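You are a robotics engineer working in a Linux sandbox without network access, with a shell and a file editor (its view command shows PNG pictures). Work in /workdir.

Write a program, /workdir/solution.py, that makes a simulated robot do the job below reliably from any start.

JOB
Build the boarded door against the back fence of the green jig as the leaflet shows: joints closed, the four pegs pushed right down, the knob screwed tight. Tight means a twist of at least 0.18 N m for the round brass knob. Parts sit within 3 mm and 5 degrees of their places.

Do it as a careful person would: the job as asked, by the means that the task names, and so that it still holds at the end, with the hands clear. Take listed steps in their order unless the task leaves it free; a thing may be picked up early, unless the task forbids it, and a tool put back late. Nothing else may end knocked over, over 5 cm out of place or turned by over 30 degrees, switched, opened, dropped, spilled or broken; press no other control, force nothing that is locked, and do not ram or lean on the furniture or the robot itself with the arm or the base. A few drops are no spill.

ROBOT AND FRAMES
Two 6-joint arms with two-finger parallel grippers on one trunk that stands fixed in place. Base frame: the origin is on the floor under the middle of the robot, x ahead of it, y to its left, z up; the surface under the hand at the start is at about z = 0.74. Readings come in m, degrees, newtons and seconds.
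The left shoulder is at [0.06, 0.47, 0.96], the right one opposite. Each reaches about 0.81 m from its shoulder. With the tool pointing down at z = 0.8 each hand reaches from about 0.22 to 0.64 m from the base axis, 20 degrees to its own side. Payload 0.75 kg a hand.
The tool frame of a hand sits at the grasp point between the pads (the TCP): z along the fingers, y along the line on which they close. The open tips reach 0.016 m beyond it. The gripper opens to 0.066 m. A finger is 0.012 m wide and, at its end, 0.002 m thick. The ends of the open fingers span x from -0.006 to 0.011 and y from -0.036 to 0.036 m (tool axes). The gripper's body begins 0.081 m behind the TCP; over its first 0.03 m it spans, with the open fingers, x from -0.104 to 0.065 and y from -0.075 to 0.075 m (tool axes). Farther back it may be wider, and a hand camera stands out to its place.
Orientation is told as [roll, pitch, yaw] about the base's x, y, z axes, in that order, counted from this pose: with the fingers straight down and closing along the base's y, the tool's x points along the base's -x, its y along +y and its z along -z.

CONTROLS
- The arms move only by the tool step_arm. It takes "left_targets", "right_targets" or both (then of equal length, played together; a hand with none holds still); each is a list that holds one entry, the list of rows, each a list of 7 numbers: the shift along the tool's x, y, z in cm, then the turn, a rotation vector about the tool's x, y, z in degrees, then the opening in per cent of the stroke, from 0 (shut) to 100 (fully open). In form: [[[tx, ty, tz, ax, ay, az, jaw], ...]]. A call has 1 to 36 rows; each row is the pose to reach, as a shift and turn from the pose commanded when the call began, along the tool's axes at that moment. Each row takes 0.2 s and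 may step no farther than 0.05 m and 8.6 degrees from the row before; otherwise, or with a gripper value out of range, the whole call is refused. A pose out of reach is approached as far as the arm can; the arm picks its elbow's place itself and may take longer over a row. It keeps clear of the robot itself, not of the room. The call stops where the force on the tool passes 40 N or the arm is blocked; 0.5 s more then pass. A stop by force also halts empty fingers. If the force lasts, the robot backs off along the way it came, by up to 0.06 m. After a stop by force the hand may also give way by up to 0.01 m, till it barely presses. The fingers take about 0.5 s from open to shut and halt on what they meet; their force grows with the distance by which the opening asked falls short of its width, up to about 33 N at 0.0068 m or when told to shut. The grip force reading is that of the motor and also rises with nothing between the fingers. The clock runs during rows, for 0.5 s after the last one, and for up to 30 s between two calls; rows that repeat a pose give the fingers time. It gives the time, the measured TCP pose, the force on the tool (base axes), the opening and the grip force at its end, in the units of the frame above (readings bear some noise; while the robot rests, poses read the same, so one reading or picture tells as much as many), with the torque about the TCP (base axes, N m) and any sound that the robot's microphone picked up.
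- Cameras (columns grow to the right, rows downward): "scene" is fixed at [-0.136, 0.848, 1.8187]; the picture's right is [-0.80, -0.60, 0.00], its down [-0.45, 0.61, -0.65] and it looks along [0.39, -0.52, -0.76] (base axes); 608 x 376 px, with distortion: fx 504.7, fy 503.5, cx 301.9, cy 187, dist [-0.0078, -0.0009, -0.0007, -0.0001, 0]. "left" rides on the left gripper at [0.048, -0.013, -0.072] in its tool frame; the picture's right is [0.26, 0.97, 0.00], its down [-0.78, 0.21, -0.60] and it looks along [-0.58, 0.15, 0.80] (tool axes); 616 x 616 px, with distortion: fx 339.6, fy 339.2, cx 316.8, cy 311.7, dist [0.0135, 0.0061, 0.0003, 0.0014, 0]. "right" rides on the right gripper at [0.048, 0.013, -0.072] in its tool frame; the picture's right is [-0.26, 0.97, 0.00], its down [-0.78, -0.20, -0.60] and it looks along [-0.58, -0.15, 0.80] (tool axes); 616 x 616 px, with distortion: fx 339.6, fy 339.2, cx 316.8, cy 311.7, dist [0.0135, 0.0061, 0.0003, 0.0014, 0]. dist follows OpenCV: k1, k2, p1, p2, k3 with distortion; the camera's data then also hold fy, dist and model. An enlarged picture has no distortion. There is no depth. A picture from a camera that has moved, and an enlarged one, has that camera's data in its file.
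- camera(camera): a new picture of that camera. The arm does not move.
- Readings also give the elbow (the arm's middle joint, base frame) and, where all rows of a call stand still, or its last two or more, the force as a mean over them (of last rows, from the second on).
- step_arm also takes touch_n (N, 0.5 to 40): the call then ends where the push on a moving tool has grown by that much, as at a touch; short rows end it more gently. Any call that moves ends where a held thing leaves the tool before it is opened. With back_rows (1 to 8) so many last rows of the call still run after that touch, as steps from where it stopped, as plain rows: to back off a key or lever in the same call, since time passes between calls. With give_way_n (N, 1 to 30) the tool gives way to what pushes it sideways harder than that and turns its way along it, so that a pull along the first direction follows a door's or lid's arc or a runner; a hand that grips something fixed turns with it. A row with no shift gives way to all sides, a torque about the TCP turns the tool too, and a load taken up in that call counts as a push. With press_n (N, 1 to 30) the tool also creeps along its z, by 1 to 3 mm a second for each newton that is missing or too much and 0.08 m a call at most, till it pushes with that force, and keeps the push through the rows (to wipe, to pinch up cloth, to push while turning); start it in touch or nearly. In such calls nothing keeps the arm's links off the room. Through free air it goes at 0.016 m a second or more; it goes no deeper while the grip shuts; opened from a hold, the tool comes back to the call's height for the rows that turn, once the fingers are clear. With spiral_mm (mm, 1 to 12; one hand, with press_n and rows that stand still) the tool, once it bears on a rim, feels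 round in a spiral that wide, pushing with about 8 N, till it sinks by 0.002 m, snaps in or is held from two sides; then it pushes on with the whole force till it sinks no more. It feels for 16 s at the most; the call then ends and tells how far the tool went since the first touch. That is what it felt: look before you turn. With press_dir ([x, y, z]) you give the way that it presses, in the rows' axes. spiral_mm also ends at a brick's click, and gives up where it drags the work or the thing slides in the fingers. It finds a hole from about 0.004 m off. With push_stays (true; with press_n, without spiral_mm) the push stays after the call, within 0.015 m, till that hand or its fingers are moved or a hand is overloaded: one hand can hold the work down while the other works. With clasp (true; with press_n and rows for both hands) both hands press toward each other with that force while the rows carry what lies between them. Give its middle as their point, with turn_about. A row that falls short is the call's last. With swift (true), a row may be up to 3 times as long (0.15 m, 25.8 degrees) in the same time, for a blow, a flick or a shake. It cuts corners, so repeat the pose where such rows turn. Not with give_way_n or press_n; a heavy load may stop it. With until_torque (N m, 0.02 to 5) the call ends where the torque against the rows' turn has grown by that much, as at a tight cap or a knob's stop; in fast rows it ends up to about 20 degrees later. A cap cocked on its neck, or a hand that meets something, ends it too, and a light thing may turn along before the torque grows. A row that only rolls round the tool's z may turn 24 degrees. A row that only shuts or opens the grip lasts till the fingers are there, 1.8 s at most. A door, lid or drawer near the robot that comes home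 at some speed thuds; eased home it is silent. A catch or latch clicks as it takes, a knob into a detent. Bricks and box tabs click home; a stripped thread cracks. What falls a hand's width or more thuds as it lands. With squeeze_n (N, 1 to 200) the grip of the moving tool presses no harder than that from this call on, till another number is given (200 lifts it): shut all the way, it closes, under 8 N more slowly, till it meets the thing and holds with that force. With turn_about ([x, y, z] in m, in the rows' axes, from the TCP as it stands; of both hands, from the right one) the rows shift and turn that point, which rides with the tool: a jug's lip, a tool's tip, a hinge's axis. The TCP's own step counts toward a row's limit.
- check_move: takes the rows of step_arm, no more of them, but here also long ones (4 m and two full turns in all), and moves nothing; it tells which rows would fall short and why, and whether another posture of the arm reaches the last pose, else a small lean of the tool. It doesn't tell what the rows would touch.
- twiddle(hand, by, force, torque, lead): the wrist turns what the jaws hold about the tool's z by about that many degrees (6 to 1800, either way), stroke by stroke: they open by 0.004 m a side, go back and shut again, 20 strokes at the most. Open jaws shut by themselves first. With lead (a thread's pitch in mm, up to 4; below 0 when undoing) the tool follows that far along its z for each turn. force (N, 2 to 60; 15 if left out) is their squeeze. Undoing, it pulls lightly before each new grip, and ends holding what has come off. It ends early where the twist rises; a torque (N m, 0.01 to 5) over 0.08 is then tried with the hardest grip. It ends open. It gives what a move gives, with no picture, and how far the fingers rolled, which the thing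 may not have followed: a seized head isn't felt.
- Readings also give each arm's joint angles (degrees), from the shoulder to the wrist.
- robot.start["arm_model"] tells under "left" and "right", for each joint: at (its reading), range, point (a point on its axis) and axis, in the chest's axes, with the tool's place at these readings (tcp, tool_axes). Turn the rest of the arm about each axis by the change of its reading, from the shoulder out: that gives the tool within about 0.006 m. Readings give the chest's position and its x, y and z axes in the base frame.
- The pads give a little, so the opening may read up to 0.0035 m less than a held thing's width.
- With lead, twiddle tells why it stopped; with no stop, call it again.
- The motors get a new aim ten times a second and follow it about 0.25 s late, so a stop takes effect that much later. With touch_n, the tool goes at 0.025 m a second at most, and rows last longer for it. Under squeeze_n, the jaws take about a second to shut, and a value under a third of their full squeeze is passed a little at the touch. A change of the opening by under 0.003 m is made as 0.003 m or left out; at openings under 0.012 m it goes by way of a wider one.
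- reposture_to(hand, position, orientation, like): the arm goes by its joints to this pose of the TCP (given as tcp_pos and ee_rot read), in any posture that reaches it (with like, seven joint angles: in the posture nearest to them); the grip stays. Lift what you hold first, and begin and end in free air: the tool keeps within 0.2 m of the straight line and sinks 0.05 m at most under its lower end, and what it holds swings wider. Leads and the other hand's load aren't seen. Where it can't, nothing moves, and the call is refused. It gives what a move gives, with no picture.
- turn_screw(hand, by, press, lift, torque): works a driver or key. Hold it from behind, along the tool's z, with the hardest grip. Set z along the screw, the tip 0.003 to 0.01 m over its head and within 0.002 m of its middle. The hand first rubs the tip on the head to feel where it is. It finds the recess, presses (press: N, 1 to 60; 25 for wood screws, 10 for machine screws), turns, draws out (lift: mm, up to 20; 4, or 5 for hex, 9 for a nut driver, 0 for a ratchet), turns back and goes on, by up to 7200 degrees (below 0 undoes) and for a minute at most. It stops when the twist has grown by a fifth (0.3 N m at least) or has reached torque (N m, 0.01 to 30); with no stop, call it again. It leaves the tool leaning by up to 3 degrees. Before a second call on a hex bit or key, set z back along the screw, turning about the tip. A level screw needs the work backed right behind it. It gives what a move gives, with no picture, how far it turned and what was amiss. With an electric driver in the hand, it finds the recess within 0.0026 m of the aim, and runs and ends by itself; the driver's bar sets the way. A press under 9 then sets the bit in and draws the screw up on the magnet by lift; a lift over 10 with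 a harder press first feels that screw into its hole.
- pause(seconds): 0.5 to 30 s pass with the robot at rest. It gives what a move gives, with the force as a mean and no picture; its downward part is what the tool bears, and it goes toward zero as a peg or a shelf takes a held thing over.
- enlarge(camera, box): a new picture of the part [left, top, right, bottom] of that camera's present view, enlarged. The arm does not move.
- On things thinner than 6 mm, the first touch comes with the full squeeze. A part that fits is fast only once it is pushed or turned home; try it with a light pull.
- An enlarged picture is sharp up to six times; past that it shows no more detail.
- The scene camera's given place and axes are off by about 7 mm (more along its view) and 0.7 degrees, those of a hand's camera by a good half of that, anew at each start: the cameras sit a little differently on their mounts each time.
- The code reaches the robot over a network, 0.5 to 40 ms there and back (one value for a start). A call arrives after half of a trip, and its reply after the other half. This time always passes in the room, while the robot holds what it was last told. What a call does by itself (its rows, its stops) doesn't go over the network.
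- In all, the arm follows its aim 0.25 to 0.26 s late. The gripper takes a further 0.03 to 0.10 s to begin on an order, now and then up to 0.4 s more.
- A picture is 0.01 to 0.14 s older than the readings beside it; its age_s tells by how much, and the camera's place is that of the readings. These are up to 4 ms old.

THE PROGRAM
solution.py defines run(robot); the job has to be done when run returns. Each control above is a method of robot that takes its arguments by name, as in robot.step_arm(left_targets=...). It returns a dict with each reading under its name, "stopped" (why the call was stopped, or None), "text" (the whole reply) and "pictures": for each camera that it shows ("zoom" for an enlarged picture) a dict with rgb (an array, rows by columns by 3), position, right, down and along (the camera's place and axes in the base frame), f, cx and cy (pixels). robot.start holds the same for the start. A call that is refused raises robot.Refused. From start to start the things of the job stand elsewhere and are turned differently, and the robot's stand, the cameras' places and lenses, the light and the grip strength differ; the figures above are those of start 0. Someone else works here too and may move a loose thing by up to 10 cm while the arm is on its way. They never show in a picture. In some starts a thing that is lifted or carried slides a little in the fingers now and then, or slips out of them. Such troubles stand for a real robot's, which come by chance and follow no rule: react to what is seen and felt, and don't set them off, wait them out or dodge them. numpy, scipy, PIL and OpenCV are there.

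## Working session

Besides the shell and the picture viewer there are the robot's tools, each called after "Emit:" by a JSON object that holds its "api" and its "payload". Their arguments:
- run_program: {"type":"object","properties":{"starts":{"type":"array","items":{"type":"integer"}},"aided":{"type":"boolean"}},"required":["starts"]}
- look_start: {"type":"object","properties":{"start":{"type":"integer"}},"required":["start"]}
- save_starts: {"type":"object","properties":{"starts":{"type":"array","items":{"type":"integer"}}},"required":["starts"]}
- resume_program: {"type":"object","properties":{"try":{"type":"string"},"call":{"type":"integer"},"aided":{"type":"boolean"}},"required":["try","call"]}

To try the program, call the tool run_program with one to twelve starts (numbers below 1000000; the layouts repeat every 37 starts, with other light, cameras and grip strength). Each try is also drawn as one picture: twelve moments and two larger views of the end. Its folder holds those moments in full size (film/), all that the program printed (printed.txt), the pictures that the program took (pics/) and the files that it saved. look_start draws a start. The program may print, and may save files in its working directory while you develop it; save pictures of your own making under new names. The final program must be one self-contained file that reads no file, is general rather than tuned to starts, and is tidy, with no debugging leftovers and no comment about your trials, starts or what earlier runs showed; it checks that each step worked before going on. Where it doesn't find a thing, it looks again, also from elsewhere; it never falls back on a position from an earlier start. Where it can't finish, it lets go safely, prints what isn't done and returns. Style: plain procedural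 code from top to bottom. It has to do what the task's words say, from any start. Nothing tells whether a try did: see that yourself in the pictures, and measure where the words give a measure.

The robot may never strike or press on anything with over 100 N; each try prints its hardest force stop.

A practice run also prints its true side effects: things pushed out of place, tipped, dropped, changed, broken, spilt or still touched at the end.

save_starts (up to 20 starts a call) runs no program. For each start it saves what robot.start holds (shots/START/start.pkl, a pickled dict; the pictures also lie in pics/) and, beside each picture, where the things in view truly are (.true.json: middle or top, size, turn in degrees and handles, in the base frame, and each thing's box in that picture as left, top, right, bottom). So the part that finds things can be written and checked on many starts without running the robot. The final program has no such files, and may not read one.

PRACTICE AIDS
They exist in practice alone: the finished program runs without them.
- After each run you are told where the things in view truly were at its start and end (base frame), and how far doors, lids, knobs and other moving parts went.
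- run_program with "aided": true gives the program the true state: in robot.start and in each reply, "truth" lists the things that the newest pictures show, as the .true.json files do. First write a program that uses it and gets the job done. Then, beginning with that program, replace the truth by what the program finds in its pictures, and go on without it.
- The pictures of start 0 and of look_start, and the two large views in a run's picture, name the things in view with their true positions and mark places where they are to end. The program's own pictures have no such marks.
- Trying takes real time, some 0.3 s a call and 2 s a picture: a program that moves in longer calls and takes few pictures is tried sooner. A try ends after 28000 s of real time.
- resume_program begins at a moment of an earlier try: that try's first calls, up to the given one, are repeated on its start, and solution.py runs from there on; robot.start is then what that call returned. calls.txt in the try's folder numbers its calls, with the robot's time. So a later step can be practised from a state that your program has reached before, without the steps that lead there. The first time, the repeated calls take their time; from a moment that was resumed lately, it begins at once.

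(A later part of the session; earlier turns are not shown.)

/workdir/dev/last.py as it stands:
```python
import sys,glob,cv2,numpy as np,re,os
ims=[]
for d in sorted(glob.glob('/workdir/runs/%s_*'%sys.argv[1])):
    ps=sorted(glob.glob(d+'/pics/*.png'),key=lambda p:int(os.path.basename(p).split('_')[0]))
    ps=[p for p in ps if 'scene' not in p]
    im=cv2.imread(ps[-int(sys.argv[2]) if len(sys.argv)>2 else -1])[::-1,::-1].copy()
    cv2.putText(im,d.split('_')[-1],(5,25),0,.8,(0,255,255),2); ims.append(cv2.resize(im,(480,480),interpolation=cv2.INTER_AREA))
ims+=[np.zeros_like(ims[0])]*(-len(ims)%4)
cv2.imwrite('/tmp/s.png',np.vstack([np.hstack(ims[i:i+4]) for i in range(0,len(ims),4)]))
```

View /tmp/s1.png

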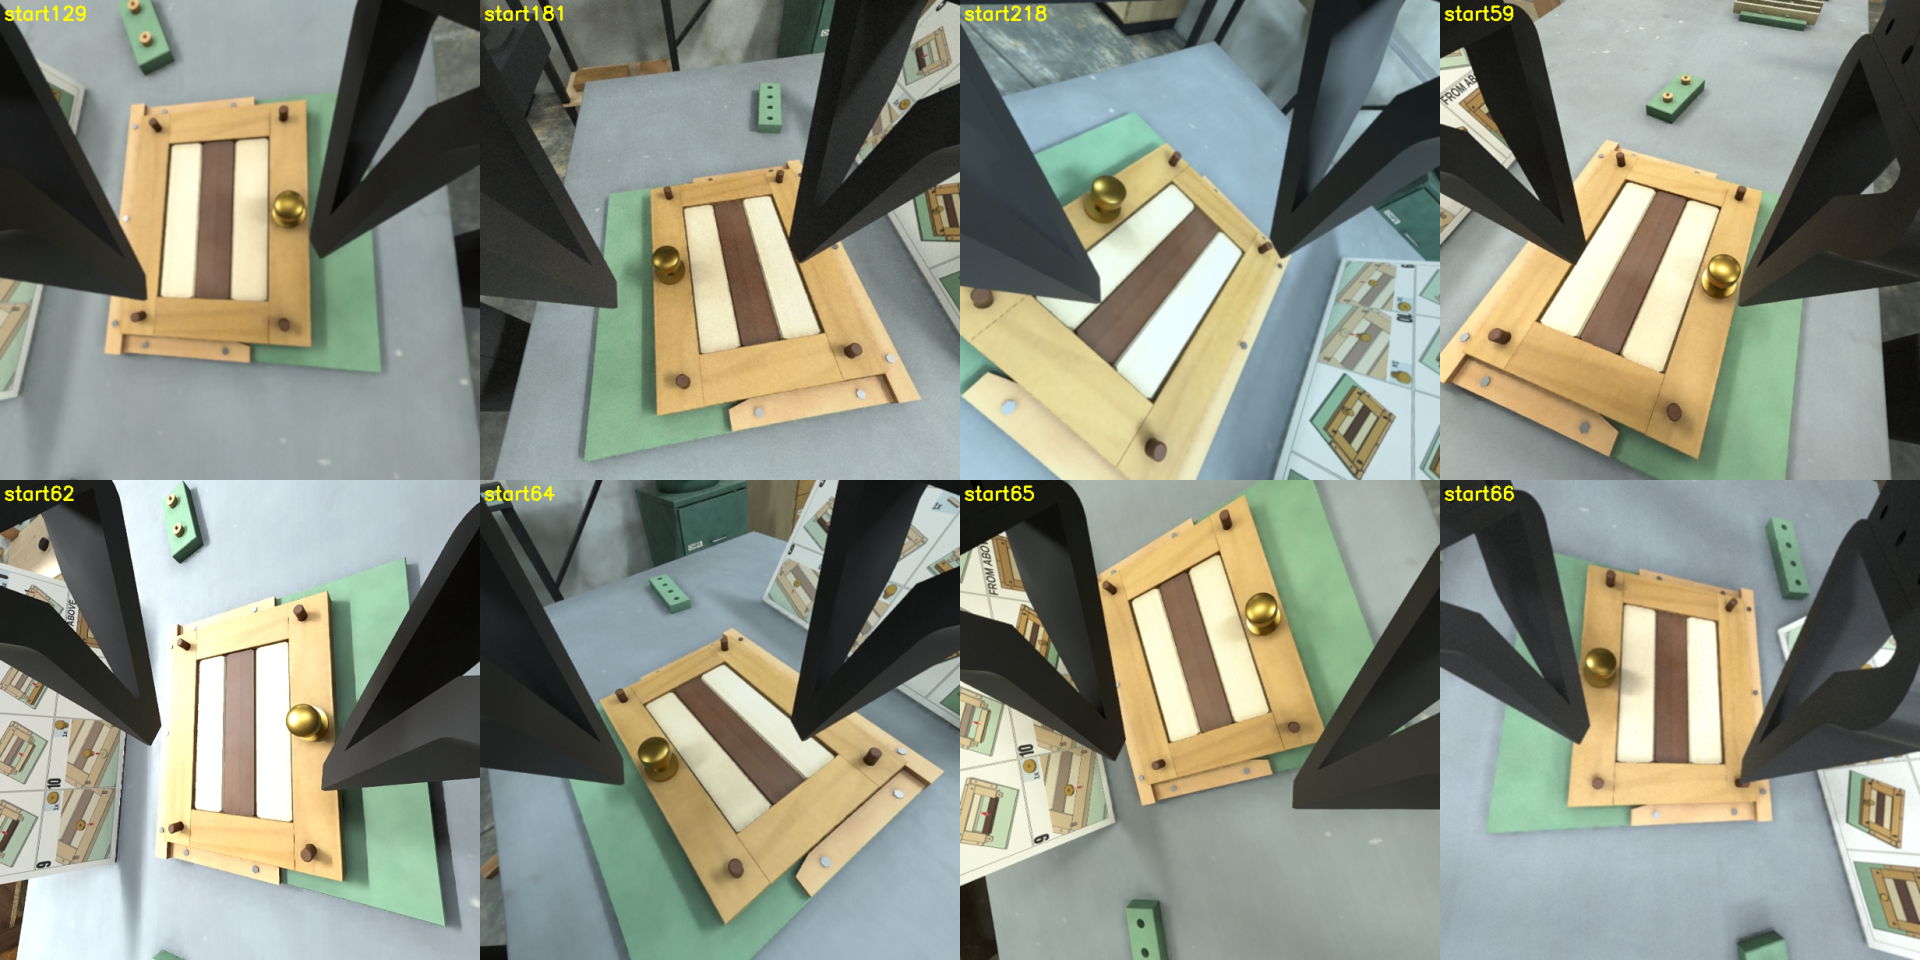

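Emit:
{"api": "run_program", "payload": {"starts": [112,115,121,122,124,127,69,71]}}

```text
start 112: the program ran to its end; ended at 1472 s after 796 calls; force stops 0; side effects: none; picture: runs/057_start112/film.png
truly, at the start (base frame, m): plain stile middle [0.508, 0.181, 0.75], turned 3.0 degrees; studded stile middle [0.459, -0.225, 0.758], turned 177.0 degrees; door rail middle [0.497, 0.258, 0.75], turned -89.0 degrees; door rail middle [0.451, -0.338, 0.75], turned 81.0 degrees; pale door board middle [0.424, 0.324, 0.748], turned -5.0 degrees; dark door board middle [0.455, 0.435, 0.748], turned -174.0 degrees; pale door board middle [0.44, -0.469, 0.748], turned 144.0 degrees; walnut peg middle [0.583, 0.326, 0.758], turned 3.0 degrees; walnut peg middle [0.669, 0.325, 0.764], turned -73.0 degrees; walnut peg middle [0.679, 0.292, 0.764], turned -73.0 degrees; walnut peg middle [0.688, 0.26, 0.764], turned -73.0 degrees; brass knob rose middle [0.605, -0.355, 0.768], turned -96.0 degrees; round brass knob middle [0.598, -0.414, 0.781], turned -96.0 degrees; knob block middle [0.601, -0.385, 0.755], turned -96.0 degrees
truly, at the end (base frame, m): plain stile middle [0.575, -0.026, 0.762], turned -90.0 degrees; studded stile middle [0.415, -0.026, 0.769], turned -90.0 degrees; door rail middle [0.495, 0.084, 0.762], turned -90.0 degrees; door rail middle [0.495, -0.136, 0.762], turned 90.0 degrees; pale door board middle [0.534, -0.026, 0.76], turned 90.0 degrees; dark door board middle [0.495, -0.026, 0.76], turned -90.0 degrees; pale door board middle [0.455, -0.026, 0.76], turned 90.0 degrees; walnut peg middle [0.57, -0.136, 0.77], turned -57.0 degrees; walnut peg middle [0.42, -0.136, 0.77], turned -101.0 degrees; brass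 knob rose middle [0.415, -0.026, 0.774], turned -63.0 degrees; round brass knob middle [0.415, -0.026, 0.792], turned -66.0 degrees; short lattice strip middle [0.465, -0.714, 0.758], turned 0.0 degrees; knob block middle [0.6, -0.385, 0.755], turned -96.0 degrees; short lattice strip middle [0.465, -0.748, 0.758], turned 0.0 degrees; strip rack middle [0.465, -0.765, 0.747], turned -90.0 degrees; long lattice strip middle [0.465, -0.782, 0.758], turned 0.0 degrees
The door is built.

start 115: the program ran to its end; ended at 1444 s after 815 calls; force stops 0; side effects: none; picture: runs/057_start115/film.png
truly, at the start (base frame, m): plain stile middle [0.378, 0.261, 0.75], turned 5.0 degrees; studded stile middle [0.396, -0.121, 0.758], turned 11.0 degrees; door rail middle [0.39, 0.349, 0.75], turned -91.0 degrees; door rail middle [0.403, -0.209, 0.75], turned 90.0 degrees; pale door board middle [0.358, 0.428, 0.748], turned 5.0 degrees; dark door board middle [0.336, 0.538, 0.748], turned -15.0 degrees; pale door board middle [0.349, -0.274, 0.748], turned -179.0 degrees; walnut peg middle [0.574, 0.477, 0.764], turned -72.0 degrees; walnut peg middle [0.584, 0.444, 0.764], turned -72.0 degrees; walnut peg middle [0.595, 0.412, 0.764], turned -72.0 degrees; walnut peg middle [0.526, 0.338, 0.758], turned 103.0 degrees; brass knob rose middle [0.667, -0.21, 0.768], turned -120.0 degrees; round brass knob middle [0.637, -0.262, 0.781], turned -120.0 degrees; knob block middle [0.652, -0.236, 0.755], turned -120.0 degrees
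truly, at the end (base frame, m): plain stile middle [0.525, 0.075, 0.762], turned -90.0 degrees; studded stile middle [0.365, 0.075, 0.769], turned -90.0 degrees; door rail middle [0.445, 0.185, 0.762], turned -90.0 degrees; door rail middle [0.445, -0.035, 0.762], turned 90.0 degrees; pale door board middle [0.485, 0.075, 0.76], turned -90.0 degrees; dark door board middle [0.445, 0.075, 0.76], turned 90.0 degrees; pale door board middle [0.405, 0.075, 0.76], turned 90.0 degrees; walnut peg middle [0.52, -0.035, 0.77], turned -169.0 degrees; walnut peg middle [0.52, 0.185, 0.77], turned -102.0 degrees; walnut peg middle [0.37, 0.185, 0.77], turned 146.0 degrees; walnut peg middle [0.37, -0.035, 0.77], turned 124.0 degrees; brass knob rose middle [0.366, 0.075, 0.774], turned -119.0 degrees; round brass knob middle [0.365, 0.075, 0.792], turned -48.0 degrees; short lattice strip middle [0.415, -0.614, 0.758], turned 0.0 degrees; short lattice strip middle [0.415, -0.648, 0.758], turned 0.0 degrees; strip rack middle [0.415, -0.665, 0.747], turned -90.0 degrees
The door is built.

start 121: the program ran to its end; ended at 1563 s after 866 calls; force stops 0; side effects: none; picture: runs/057_start121/film.png
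truly, at the start (base frame, m): plain stile middle [0.494, 0.233, 0.75], turned -8.0 degrees; studded stile middle [0.553, -0.426, 0.758], turned -174.0 degrees; door rail middle [0.5, 0.31, 0.75], turned -90.0 degrees; door rail middle [0.482, -0.193, 0.75], turned -116.0 degrees; pale door board middle [0.475, 0.395, 0.748], turned 14.0 degrees; dark door board middle [0.497, 0.48, 0.748], turned 178.0 degrees; pale door board middle [0.438, -0.33, 0.748], turned 9.0 degrees; walnut peg middle [0.712, 0.36, 0.758], turned -108.0 degrees; walnut peg middle [0.634, 0.382, 0.764], turned -87.0 degrees; walnut peg middle [0.636, 0.348, 0.764], turned -87.0 degrees; walnut peg middle [0.684, 0.295, 0.758], turned 125.0 degrees; brass knob rose middle [0.652, -0.286, 0.768], turned -80.0 degrees; round brass knob middle [0.663, -0.345, 0.781], turned -80.0 degrees; peg block middle [0.635, 0.365, 0.749], turned -87.0 degrees
truly, at the end (base frame, m): plain stile middle [0.625, 0.024, 0.762], turned -90.0 degrees; studded stile middle [0.465, 0.024, 0.769], turned -90.0 degrees; door rail middle [0.545, 0.134, 0.762], turned -90.0 degrees; door rail middle [0.545, -0.086, 0.762], turned 90.0 degrees; pale door board middle [0.585, 0.024, 0.76], turned 90.0 degrees; dark door board middle [0.545, 0.024, 0.76], turned -90.0 degrees; pale door board middle [0.505, 0.024, 0.76], turned -90.0 degrees; walnut peg middle [0.47, -0.085, 0.77], turned -79.0 degrees; brass knob rose middle [0.465, 0.024, 0.774], turned -45.0 degrees; round brass knob middle [0.465, 0.024, 0.792], turned -61.0 degrees; short lattice strip middle [0.515, -0.664, 0.758], turned 0.0 degrees; short lattice strip middle [0.515, -0.698, 0.758], turned 0.0 degrees; strip rack middle [0.515, -0.715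, 0.747], turned -90.0 degrees; long lattice strip middle [0.515, -0.732, 0.758], turned 0.0 degrees; peg block middle [0.638, 0.365, 0.749], turned -86.0 degrees; long lattice strip middle [0.515, -0.766, 0.758], turned 0.0 degrees
The dark board takes another try: the dark board is not there.
The door is built.

start 122: the program ran to its end; ended at 1375 s after 778 calls; force stops 0; side effects: none; picture: runs/057_start122/film.png
truly, at the start (base frame, m): plain stile middle [0.333, 0.287, 0.75], turned -173.0 degrees; studded stile middle [0.413, -0.101, 0.758], turned -179.0 degrees; door rail middle [0.35, 0.36, 0.75], turned -90.0 degrees; door rail middle [0.389, -0.197, 0.75], turned 95.0 degrees; pale door board middle [0.349, 0.433, 0.748], turned 4.0 degrees; dark door board middle [0.294, 0.539, 0.748], turned -12.0 degrees; pale door board middle [0.308, -0.323, 0.748], turned 3.0 degrees; walnut peg middle [0.515, 0.506, 0.764], turned -89.0 degrees; walnut peg middle [0.515, 0.472, 0.764], turned -89.0 degrees; walnut peg middle [0.587, 0.336, 0.758], turned -126.0 degrees; walnut peg middle [0.57, 0.278, 0.758], turned -127.0 degrees; brass knob rose middle [0.531, -0.225, 0.768], turned -71.0 degrees; round brass knob middle [0.55, -0.282, 0.781], turned -71.0 degrees; knob block middle [0.54, -0.254, 0.755], turned -71.0 degrees; leaflet middle [0.714, 0.041, 0.873], turned -84.0 degrees; peg block middle [0.516, 0.455, 0.749], turned -89.0 degrees
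truly, at the end (base frame, m): plain stile middle [0.475, 0.075, 0.762], turned -90.0 degrees; studded stile middle [0.315, 0.074, 0.769], turned -90.0 degrees; door rail middle [0.395, 0.185, 0.762], turned -90.0 degrees; door rail middle [0.395, -0.035, 0.762], turned 90.0 degrees; pale door board middle [0.434, 0.075, 0.76], turned -90.0 degrees; dark door board middle [0.395, 0.075, 0.76], turned -90.0 degrees; pale door board middle [0.355, 0.074, 0.76], turned -90.0 degrees; walnut peg middle [0.47, -0.035, 0.77], turned -79.0 degrees; walnut peg middle [0.32, -0.036, 0.77], turned -79.0 degrees; walnut peg middle [0.32, 0.184, 0.77], turned 33.0 degrees; walnut peg middle [0.47, 0.185, 0.77], turned -124.0 degrees; brass knob rose middle [0.315, 0.075, 0.774], turned -43.0 degrees; round brass knob middle [0.315, 0.074, 0.792], turned -46.0 degrees; short lattice strip middle [0.365, -0.614, 0.758], turned 0.0 degrees; short lattice strip middle [0.365, -0.648, 0.758], turned 0.0 degrees; strip rack middle [0.365, -0.665, 0.747], turned -90.0 degrees
The door is built.

start 124: the program ran to its end; ended at 1480 s after 819 calls; force stops 0; side effects: none; picture: runs/057_start124/film.png
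truly, at the start (base frame, m): plain stile middle [0.57, 0.187, 0.75], turned 5.0 degrees; studded stile middle [0.423, -0.211, 0.758], turned 178.0 degrees; door rail middle [0.336, 0.262, 0.75], turned -88.0 degrees; door rail middle [0.372, -0.277, 0.75], turned 88.0 degrees; pale door board middle [0.4, 0.333, 0.748], turned 0.0 degrees; dark door board middle [0.349, 0.422, 0.748], turned -163.0 degrees; pale door board middle [0.392, -0.435, 0.748], turned 137.0 degrees; walnut peg middle [0.483, 0.271, 0.758], turned -129.0 degrees; walnut peg middle [0.603, 0.326, 0.764], turned -65.0 degrees; walnut peg middle [0.618, 0.296, 0.764], turned -65.0 degrees; walnut peg middle [0.632, 0.265, 0.764], turned -65.0 degrees; brass knob rose middle [0.522, -0.376, 0.768], turned -85.0 degrees; round brass knob middle [0.527, -0.436, 0.781], turned -85.0 degrees; knob block middle [0.524, -0.406, 0.755], turned -85.0 degrees; leaflet middle [0.722, -0.089, 0.873], turned -94.0 degrees; peg block middle [0.611, 0.311, 0.749], turned -65.0 degrees
truly, at the end (base frame, m): plain stile middle [0.525, -0.026, 0.762], turned -90.0 degrees; studded stile middle [0.365, -0.026, 0.769], turned -90.0 degrees; door rail middle [0.445, 0.084, 0.762], turned -90.0 degrees; door rail middle [0.445, -0.136, 0.762], turned 90.0 degrees; pale door board middle [0.484, -0.026, 0.76], turned 90.0 degrees; dark door board middle [0.445, -0.026, 0.76], turned -90.0 degrees; pale door board middle [0.405, -0.026, 0.76], turned 90.0 degrees; walnut peg middle [0.52, -0.135, 0.77], turned -101.0 degrees; walnut peg middle [0.37, 0.084, 0.77], turned -57.0 degrees; walnut peg middle [0.37, -0.136, 0.77], turned -145.0 degrees; brass knob rose middle [0.365, -0.027, 0.774], turned -85.0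 degrees; round brass knob middle [0.365, -0.026, 0.792], turned -7.0 degrees; knob block middle [0.523, -0.406, 0.755], turned -85.0 degrees; short lattice strip middle [0.415, -0.714, 0.758], turned 0.0 degrees; short lattice strip middle [0.415, -0.748, 0.758], turned 0.0 degrees; strip rack middle [0.415, -0.765, 0.747], turned -90.0 degrees
The dark board takes another try: the left arm stopped: stopped in row 5 (left hand): the held thing left the tool; the commanded pose is now the measured one.
The door is built.

start 127: the program ran to its end; ended at 2251 s after 1090 calls; force stops 1, the hardest at 40 N; side effects: none; picture: runs/057_start127/film.png
truly, at the start (base frame, m): plain stile middle [0.56, 0.211, 0.75], turned -2.0 degrees; studded stile middle [0.578, -0.173, 0.758], turned -180.0 degrees; door rail middle [0.513, 0.316, 0.75], turned -86.0 degrees; door rail middle [0.402, -0.356, 0.75], turned -31.0 degrees; pale door board middle [0.438, 0.382, 0.748], turned 1.0 degrees; dark door board middle [0.481, 0.474, 0.748], turned 11.0 degrees; pale door board middle [0.592, -0.393, 0.748], turned -99.0 degrees; walnut peg middle [0.644, 0.441, 0.764], turned -73.0 degrees; walnut peg middle [0.654, 0.409, 0.764], turned -73.0 degrees; walnut peg middle [0.664, 0.376, 0.764], turned -73.0 degrees; walnut peg middle [0.702, 0.349, 0.758], turned 166.0 degrees; brass knob rose middle [0.73, -0.263, 0.768], turned -102.0 degrees; round brass knob middle [0.718, -0.322, 0.781], turned -102.0 degrees
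truly, at the end (base frame, m): plain stile middle [0.625, 0.025, 0.762], turned -90.0 degrees; studded stile middle [0.432, 0.025, 0.781], turned -90.0 degrees; door rail middle [0.545, 0.134, 0.762], turned -90.0 degrees; door rail middle [0.5, -0.086, 0.762], turned 90.0 degrees; pale door board middle [0.585, 0.025, 0.76], turned 90.0 degrees; dark door board middle [0.545, 0.024, 0.767], turned 90.0 degrees; pale door board middle [0.506, 0.024, 0.76], turned -90.0 degrees; walnut peg middle [0.644, 0.441, 0.764], turned -73.0 degrees; walnut peg middle [0.654, 0.409, 0.764], turned -73.0 degrees; walnut peg middle [0.664, 0.376, 0.764], turned -73.0 degrees; walnut peg middle [0.702, 0.349, 0.758], turned 166.0 degrees; brass knob rose middle [0.73, -0.263, 0.768], turned -102.0 degrees; round brass knob middle [0.718, -0.322, 0.781], turned -102.0 degrees; short lattice strip middle [0.515, -0.664, 0.758], turned 0.0 degrees; short lattice strip middle [0.515, -0.698, 0.758], turned 0.0 degrees; strip rack middle [0.515, -0.715, 0.747], turned -90.0 degrees
The first pale board takes another try: the left arm stopped: stopped in row 11 (left hand): the force on the tool passed its limit at 40 N (the readings are from after the stop); the commanded pose is now the measured one.
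The dark board takes another try: the dark board does not go home.
The studded stile takes another try: the studded stile does not go home.
The studded stile takes another try: something is in the way of the left hand.
The studded stile takes another try: the studded stile does not go home.
The studded stile takes another try: the studded stile does not go home.
The studded stile takes another try: the studded stile does not go home.
The studded stile takes another try: the studded stile does not go home.
The studded stile takes another try: the studded stile does not go home.
Stopped, because the studded stile could not be fitted.  Not fitted: studded stile, peg 1, peg 2, peg 3, peg 4, rose, knob.

start 69: the program ran to its end; ended at 1420 s after 813 calls; force stops 0; side effects: none; picture: runs/057_start69/film.png
truly, at the start (base frame, m): plain stile middle [0.456, 0.171, 0.75], turned -5.0 degrees; studded stile middle [0.475, -0.237, 0.758], turned -178.0 degrees; door rail middle [0.366, 0.244, 0.75], turned 87.0 degrees; door rail middle [0.387, -0.338, 0.75], turned 88.0 degrees; pale door board middle [0.433, 0.33, 0.748], turned -2.0 degrees; dark door board middle [0.417, 0.431, 0.748], turned -158.0 degrees; pale door board middle [0.424, -0.468, 0.748], turned -25.0 degrees; walnut peg middle [0.561, 0.376, 0.758], turned -39.0 degrees; walnut peg middle [0.647, 0.315, 0.764], turned -114.0 degrees; walnut peg middle [0.633, 0.284, 0.764], turned -114.0 degrees; walnut peg middle [0.619, 0.253, 0.764], turned -114.0 degrees; brass knob rose middle [0.637, -0.314, 0.768], turned -117.0 degrees; round brass knob middle [0.61, -0.368, 0.781], turned -117.0 degrees; knob block middle [0.624, -0.341, 0.755], turned -117.0 degrees
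truly, at the end (base frame, m): plain stile middle [0.575, -0.024, 0.762], turned -90.0 degrees; studded stile middle [0.415, -0.024, 0.769], turned -90.0 degrees; door rail middle [0.495, 0.086, 0.762], turned -90.0 degrees; door rail middle [0.495, -0.134, 0.762], turned 90.0 degrees; pale door board middle [0.534, -0.025, 0.76], turned 90.0 degrees; dark door board middle [0.495, -0.024, 0.76], turned -90.0 degrees; pale door board middle [0.455, -0.024, 0.76], turned -90.0 degrees; walnut peg middle [0.42, -0.134, 0.77], turned -168.0 degrees; walnut peg middle [0.57, -0.135, 0.77], turned -146.0 degrees; walnut peg middle [0.57, 0.085, 0.77], turned -124.0 degrees; brass knob rose middle [0.415, -0.023, 0.774], turned -75.0 degrees; round brass knob middle [0.415, -0.024, 0.792], turned -93.0 degrees; short lattice strip middle [0.465, -0.714, 0.758], turned 0.0 degrees; short lattice strip middle [0.465, -0.748, 0.758], turned 0.0 degrees; knob block middle [0.623, -0.342, 0.755], turned -117.0 degrees; strip rack middle [0.465, -0.765, 0.747], turned -90.0 degrees
The door is built.

start 71: the program ran to its end; ended at 1465 s after 813 calls; force stops 0; side effects: none; picture: runs/057_start71/film.png
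truly, at the start (base frame, m): plain stile middle [0.426, 0.214, 0.75], turned 2.0 degrees; studded stile middle [0.396, -0.179, 0.758], turned 163.0 degrees; door rail middle [0.455, 0.308, 0.75], turned -95.0 degrees; door rail middle [0.435, -0.447, 0.75], turned 100.0 degrees; pale door board middle [0.412, 0.405, 0.748], turned 12.0 degrees; dark door board middle [0.5, 0.506, 0.748], turned 8.0 degrees; pale door board middle [0.399, -0.317, 0.748], turned 179.0 degrees; walnut peg middle [0.654, 0.327, 0.758], turned 142.0 degrees; walnut peg middle [0.595, 0.344, 0.764], turned -98.0 degrees; walnut peg middle [0.59, 0.311, 0.764], turned -98.0 degrees; walnut peg middle [0.644, 0.295, 0.758], turned 25.0 degrees; brass knob rose middle [0.593, -0.292, 0.768], turned -125.0 degrees; round brass knob middle [0.558, -0.341, 0.781], turned -125.0 degrees; knob block middle [0.576, -0.316, 0.755], turned -125.0 degrees; leaflet middle [0.802, -0.052, 0.873], turned -98.0 degrees
truly, at the end (base frame, m): plain stile middle [0.575, 0.025, 0.762], turned -90.0 degrees; studded stile middle [0.415, 0.025, 0.769], turned -90.0 degrees; door rail middle [0.495, 0.135, 0.762], turned -90.0 degrees; door rail middle [0.495, -0.085, 0.762], turned 90.0 degrees; pale door board middle [0.534, 0.025, 0.76], turned 90.0 degrees; dark door board middle [0.495, 0.025, 0.76], turned 90.0 degrees; pale door board middle [0.455, 0.025, 0.76], turned 90.0 degrees; walnut peg middle [0.57, 0.135, 0.77], turned 123.0 degrees; walnut peg middle [0.42, -0.085, 0.77], turned 169.0 degrees; walnut peg middle [0.42, 0.135, 0.77], turned -101.0 degrees; walnut peg middle [0.57, -0.085, 0.77], turned 34.0 degrees; brass knob rose middle [0.415, 0.025, 0.774], turned -46.0 degrees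; round brass knob middle [0.415, 0.025, 0.792], turned -79.0 degrees; short lattice strip middle [0.465, -0.664, 0.758], turned 0.0 degrees; short lattice strip middle [0.465, -0.698, 0.758], turned 0.0 degrees; strip rack middle [0.465, -0.715, 0.747], turned -90.0 degrees
The door is built.
```

```bash
cd /workdir; python3 dev/last.py 057 1; cp /tmp/s.png /tmp/s1.png; grep -n "pause\|reposture" runs/057_start127/calls.txt | awk -F'[: ]' '{printf "%s:%s:%s ",$2,$3,substr($5,1,3)}'; echo; ls runs/057_start127/pics | grep png | sed 's/_.*//' | sort -n | tr '\n' ' '; echo; grep camera runs/057_start127/calls.txt | awk '{printf "%s ",$1}'
```

```text
1:1.8:rep 2:3.2:rep 139:426.0:pau 159:460.2:pau 194:526.0:pau 209:545.1:pau 254:626.5:pau 269:647.0:pau 292:691.7:pau 307:713.8:pau 313:726.5:pau 318:735.8:rep 319:737.3:pau 322:741.8:rep 340:776.2:pau 356:798.1:pau 401:885.0:pau 424:918.1:pau 457:991.4:pau 460:998.5:rep 461:1000.0:pau 464:1004.5:rep 486:1057.9:pau 506:1082.6:pau 545:1156.9:pau 570:1191.1:pau 605:1268.0:pau 628:1307.9:pau 651:1352.9:pau 655:1360.9:rep 656:1362.5:pau 659:1367.0:rep 683:1426.7:pau 693:1439.2:pau 703:1456.5:rep 704:1458.0:pau 707:1462.5:rep 729:1519.1:pau 745:1538.7:pau 770:1592.1:pau 774:1601.6:rep 775:1603.2:pau 778:1607.6:rep 802:1673.1:pau 821:1695.3:pau 844:1739.9:pau 847:1746.9:rep 848:1748.4:pau 851:1752.9:rep 873:1811.5:pau 892:1834.2:pau 922:1904.2:pau 926:1914.0:rep 927:1915.6:pau 930:1920.0:rep 951:1977.4:pau 968:1996.8:pau 991:2041.0:pau 994:2048.4:rep 995:2049.9:pau 998:2054.4:rep 1033:2141.8:pau 1052:2163.0:pau 1083:2238.0:pau 1086:2244.9:rep 1087:2246.5:pau 1090:2251.0:rep 
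000 000 000 005 008 014 019 022 028 032 036 042 048 054 057 063 067 070 077 079 083 088 092 094 098 100 104 109 113 115 117 121 123 126 131 133 138 141 145 147 151 155 160 162 165 167 172 183 185 197 209 226 231 240 242 250 277 289 295 305 307 313 329 335 345 347 353 375 381 395 397 404 425 444 449 459 461 475 511 521 523 525 529 535 547 549 560 576 590 592 594 598 608 610 626 639 653 660 673 676 686 710 722 725 727 729 731 734 739 747 750 771 773 775 777 779 781 787 794 796 806 833 844 846 849 851 853 855 860 871 874 884 908 920 922 924 926 930 932 935 943 946 956 981 983 988 999 1001 1003 1005 1008 1011 1014 1022 1024 1034 1058 1070 1074 1077 1079 1084 1086 1088 1090 1096 1106 1109 1119 1145 1149 1152 
4 6 10 14 16 20 23 26 30 34 38 40 44 47 49 54 56 59 63 66 68 71 73 76 80 83 85 87 90 92 94 98 100 104 107 110 112 115 119 123 125 127 129 134 144 146 157 168 184 189 197 199 207 232 244 249 259 261 267 282 287 297 299 305 326 331 345 347 354 374 392 397 406 408 422 456 466 468 470 474 479 491 493 504 519 533 535 537 541 550 552 568 581 594 601 613 616 626 650 661 664 666 668 670 673 678 685 688 709 711 713 715 717 719 724 731 733 743 769 780 782 785 787 789 791 796 806 809 819 843 854 856 858 860 864 866 869 877 880 890 914 916 921 932 934 936 938 940 943 946 954 956 966 990 1001 1005 1008 1010 1015 1017 1019 1021 1027 1037 1040 1050 1075 1079 1082 
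```

View /tmp/s1.png

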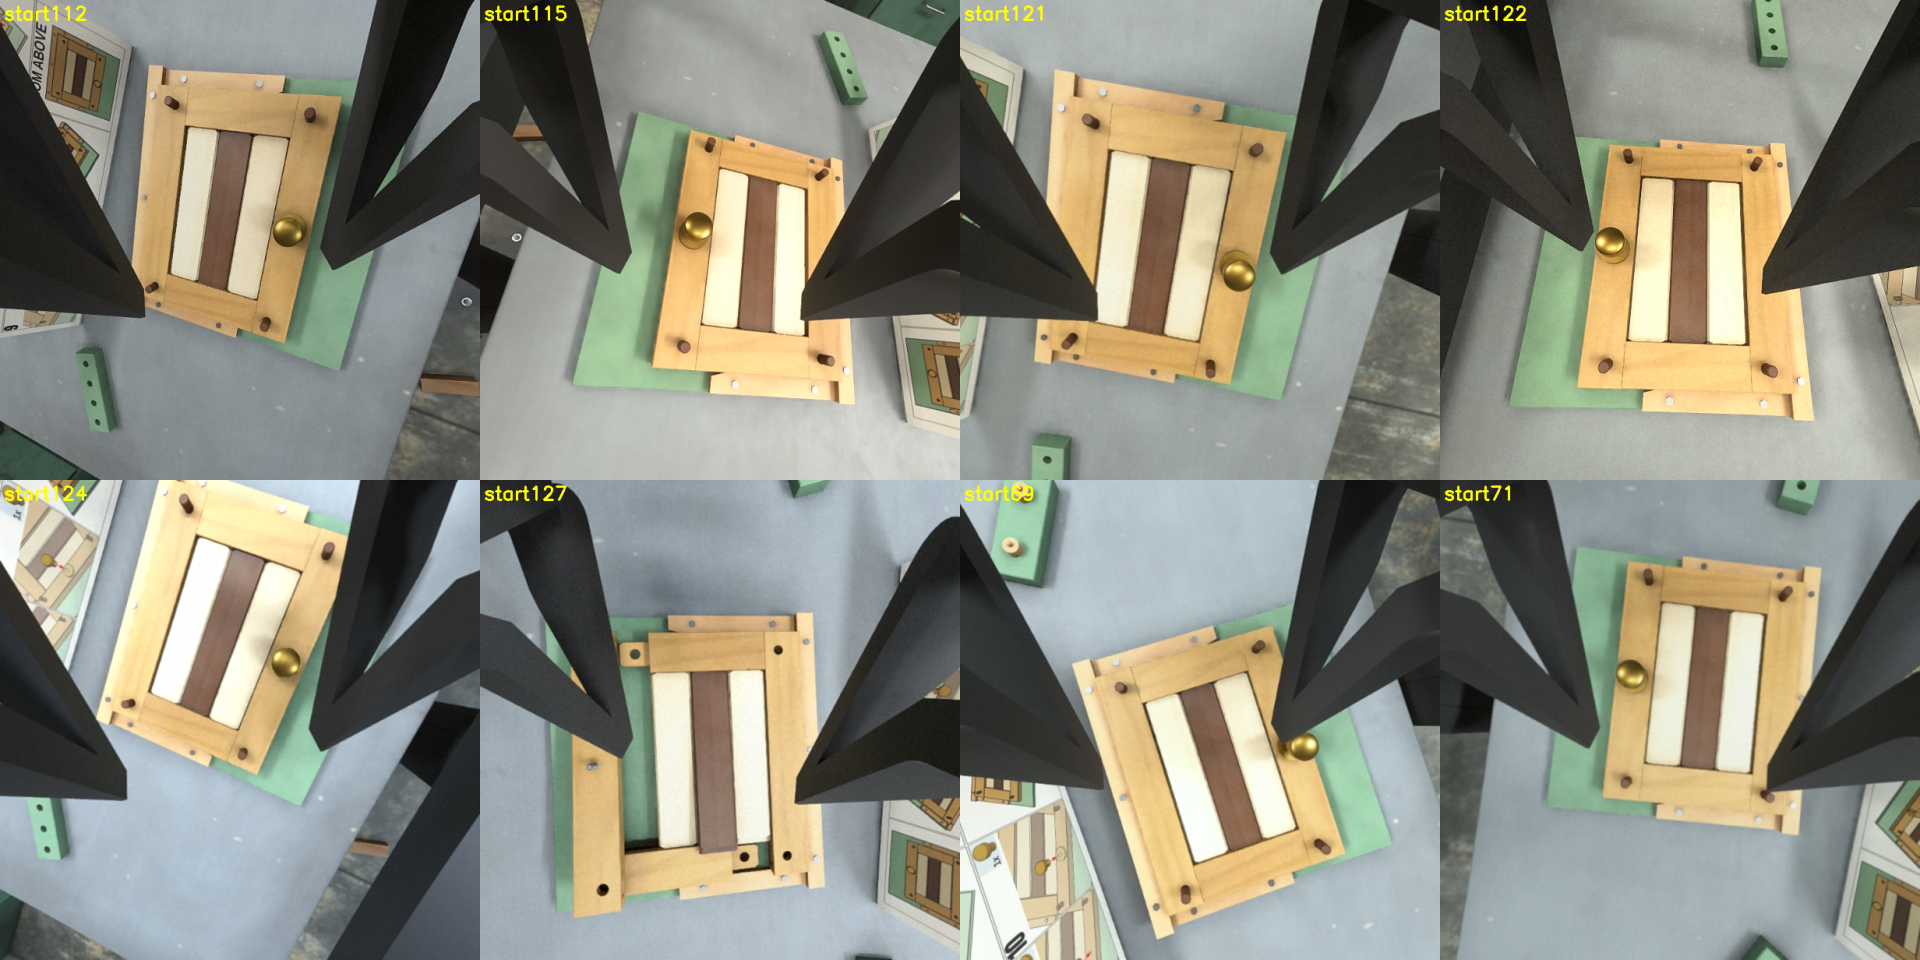

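```bash
cd /workdir && cmp solution.py runs/057_start71/solution.py && echo same_as_tested && python3 -m py_compile solution.py && echo compiles && wc -l solution.py && grep -nE "open\(|pickle|truth|imwrite|imread|np\.load|np\.save|start ?[0-9]+" solution.py | head; grep -n "^import\|^from" solution.py; tail -n 12 runs/057_start127/printed.txt
```

```text
same_as_tested
compiles
2509 solution.py
8:import cv2
9:import numpy as np
10:from scipy.spatial.transform import Rotation
The first pale board takes another try: the left arm stopped: stopped in row 11 (left hand): the force on the tool passed its limit at 40 N (the readings are from after the stop); the commanded pose is now the measured one.
The dark board takes another try: the dark board does not go home.
The studded stile takes another try: the studded stile does not go home.
The studded stile takes another try: something is in the way of the left hand.
The studded stile takes another try: the studded stile does not go home.
The studded stile takes another try: the studded stile does not go home.
The studded stile takes another try: the studded stile does not go home.
The studded stile takes another try: the studded stile does not go home.
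The studded stile takes another try: the studded stile does not go home.
Stopped, because the studded stile could not be fitted.  Not fitted: studded stile, peg 1, peg 2, peg 3, peg 4, rose, knob.
```

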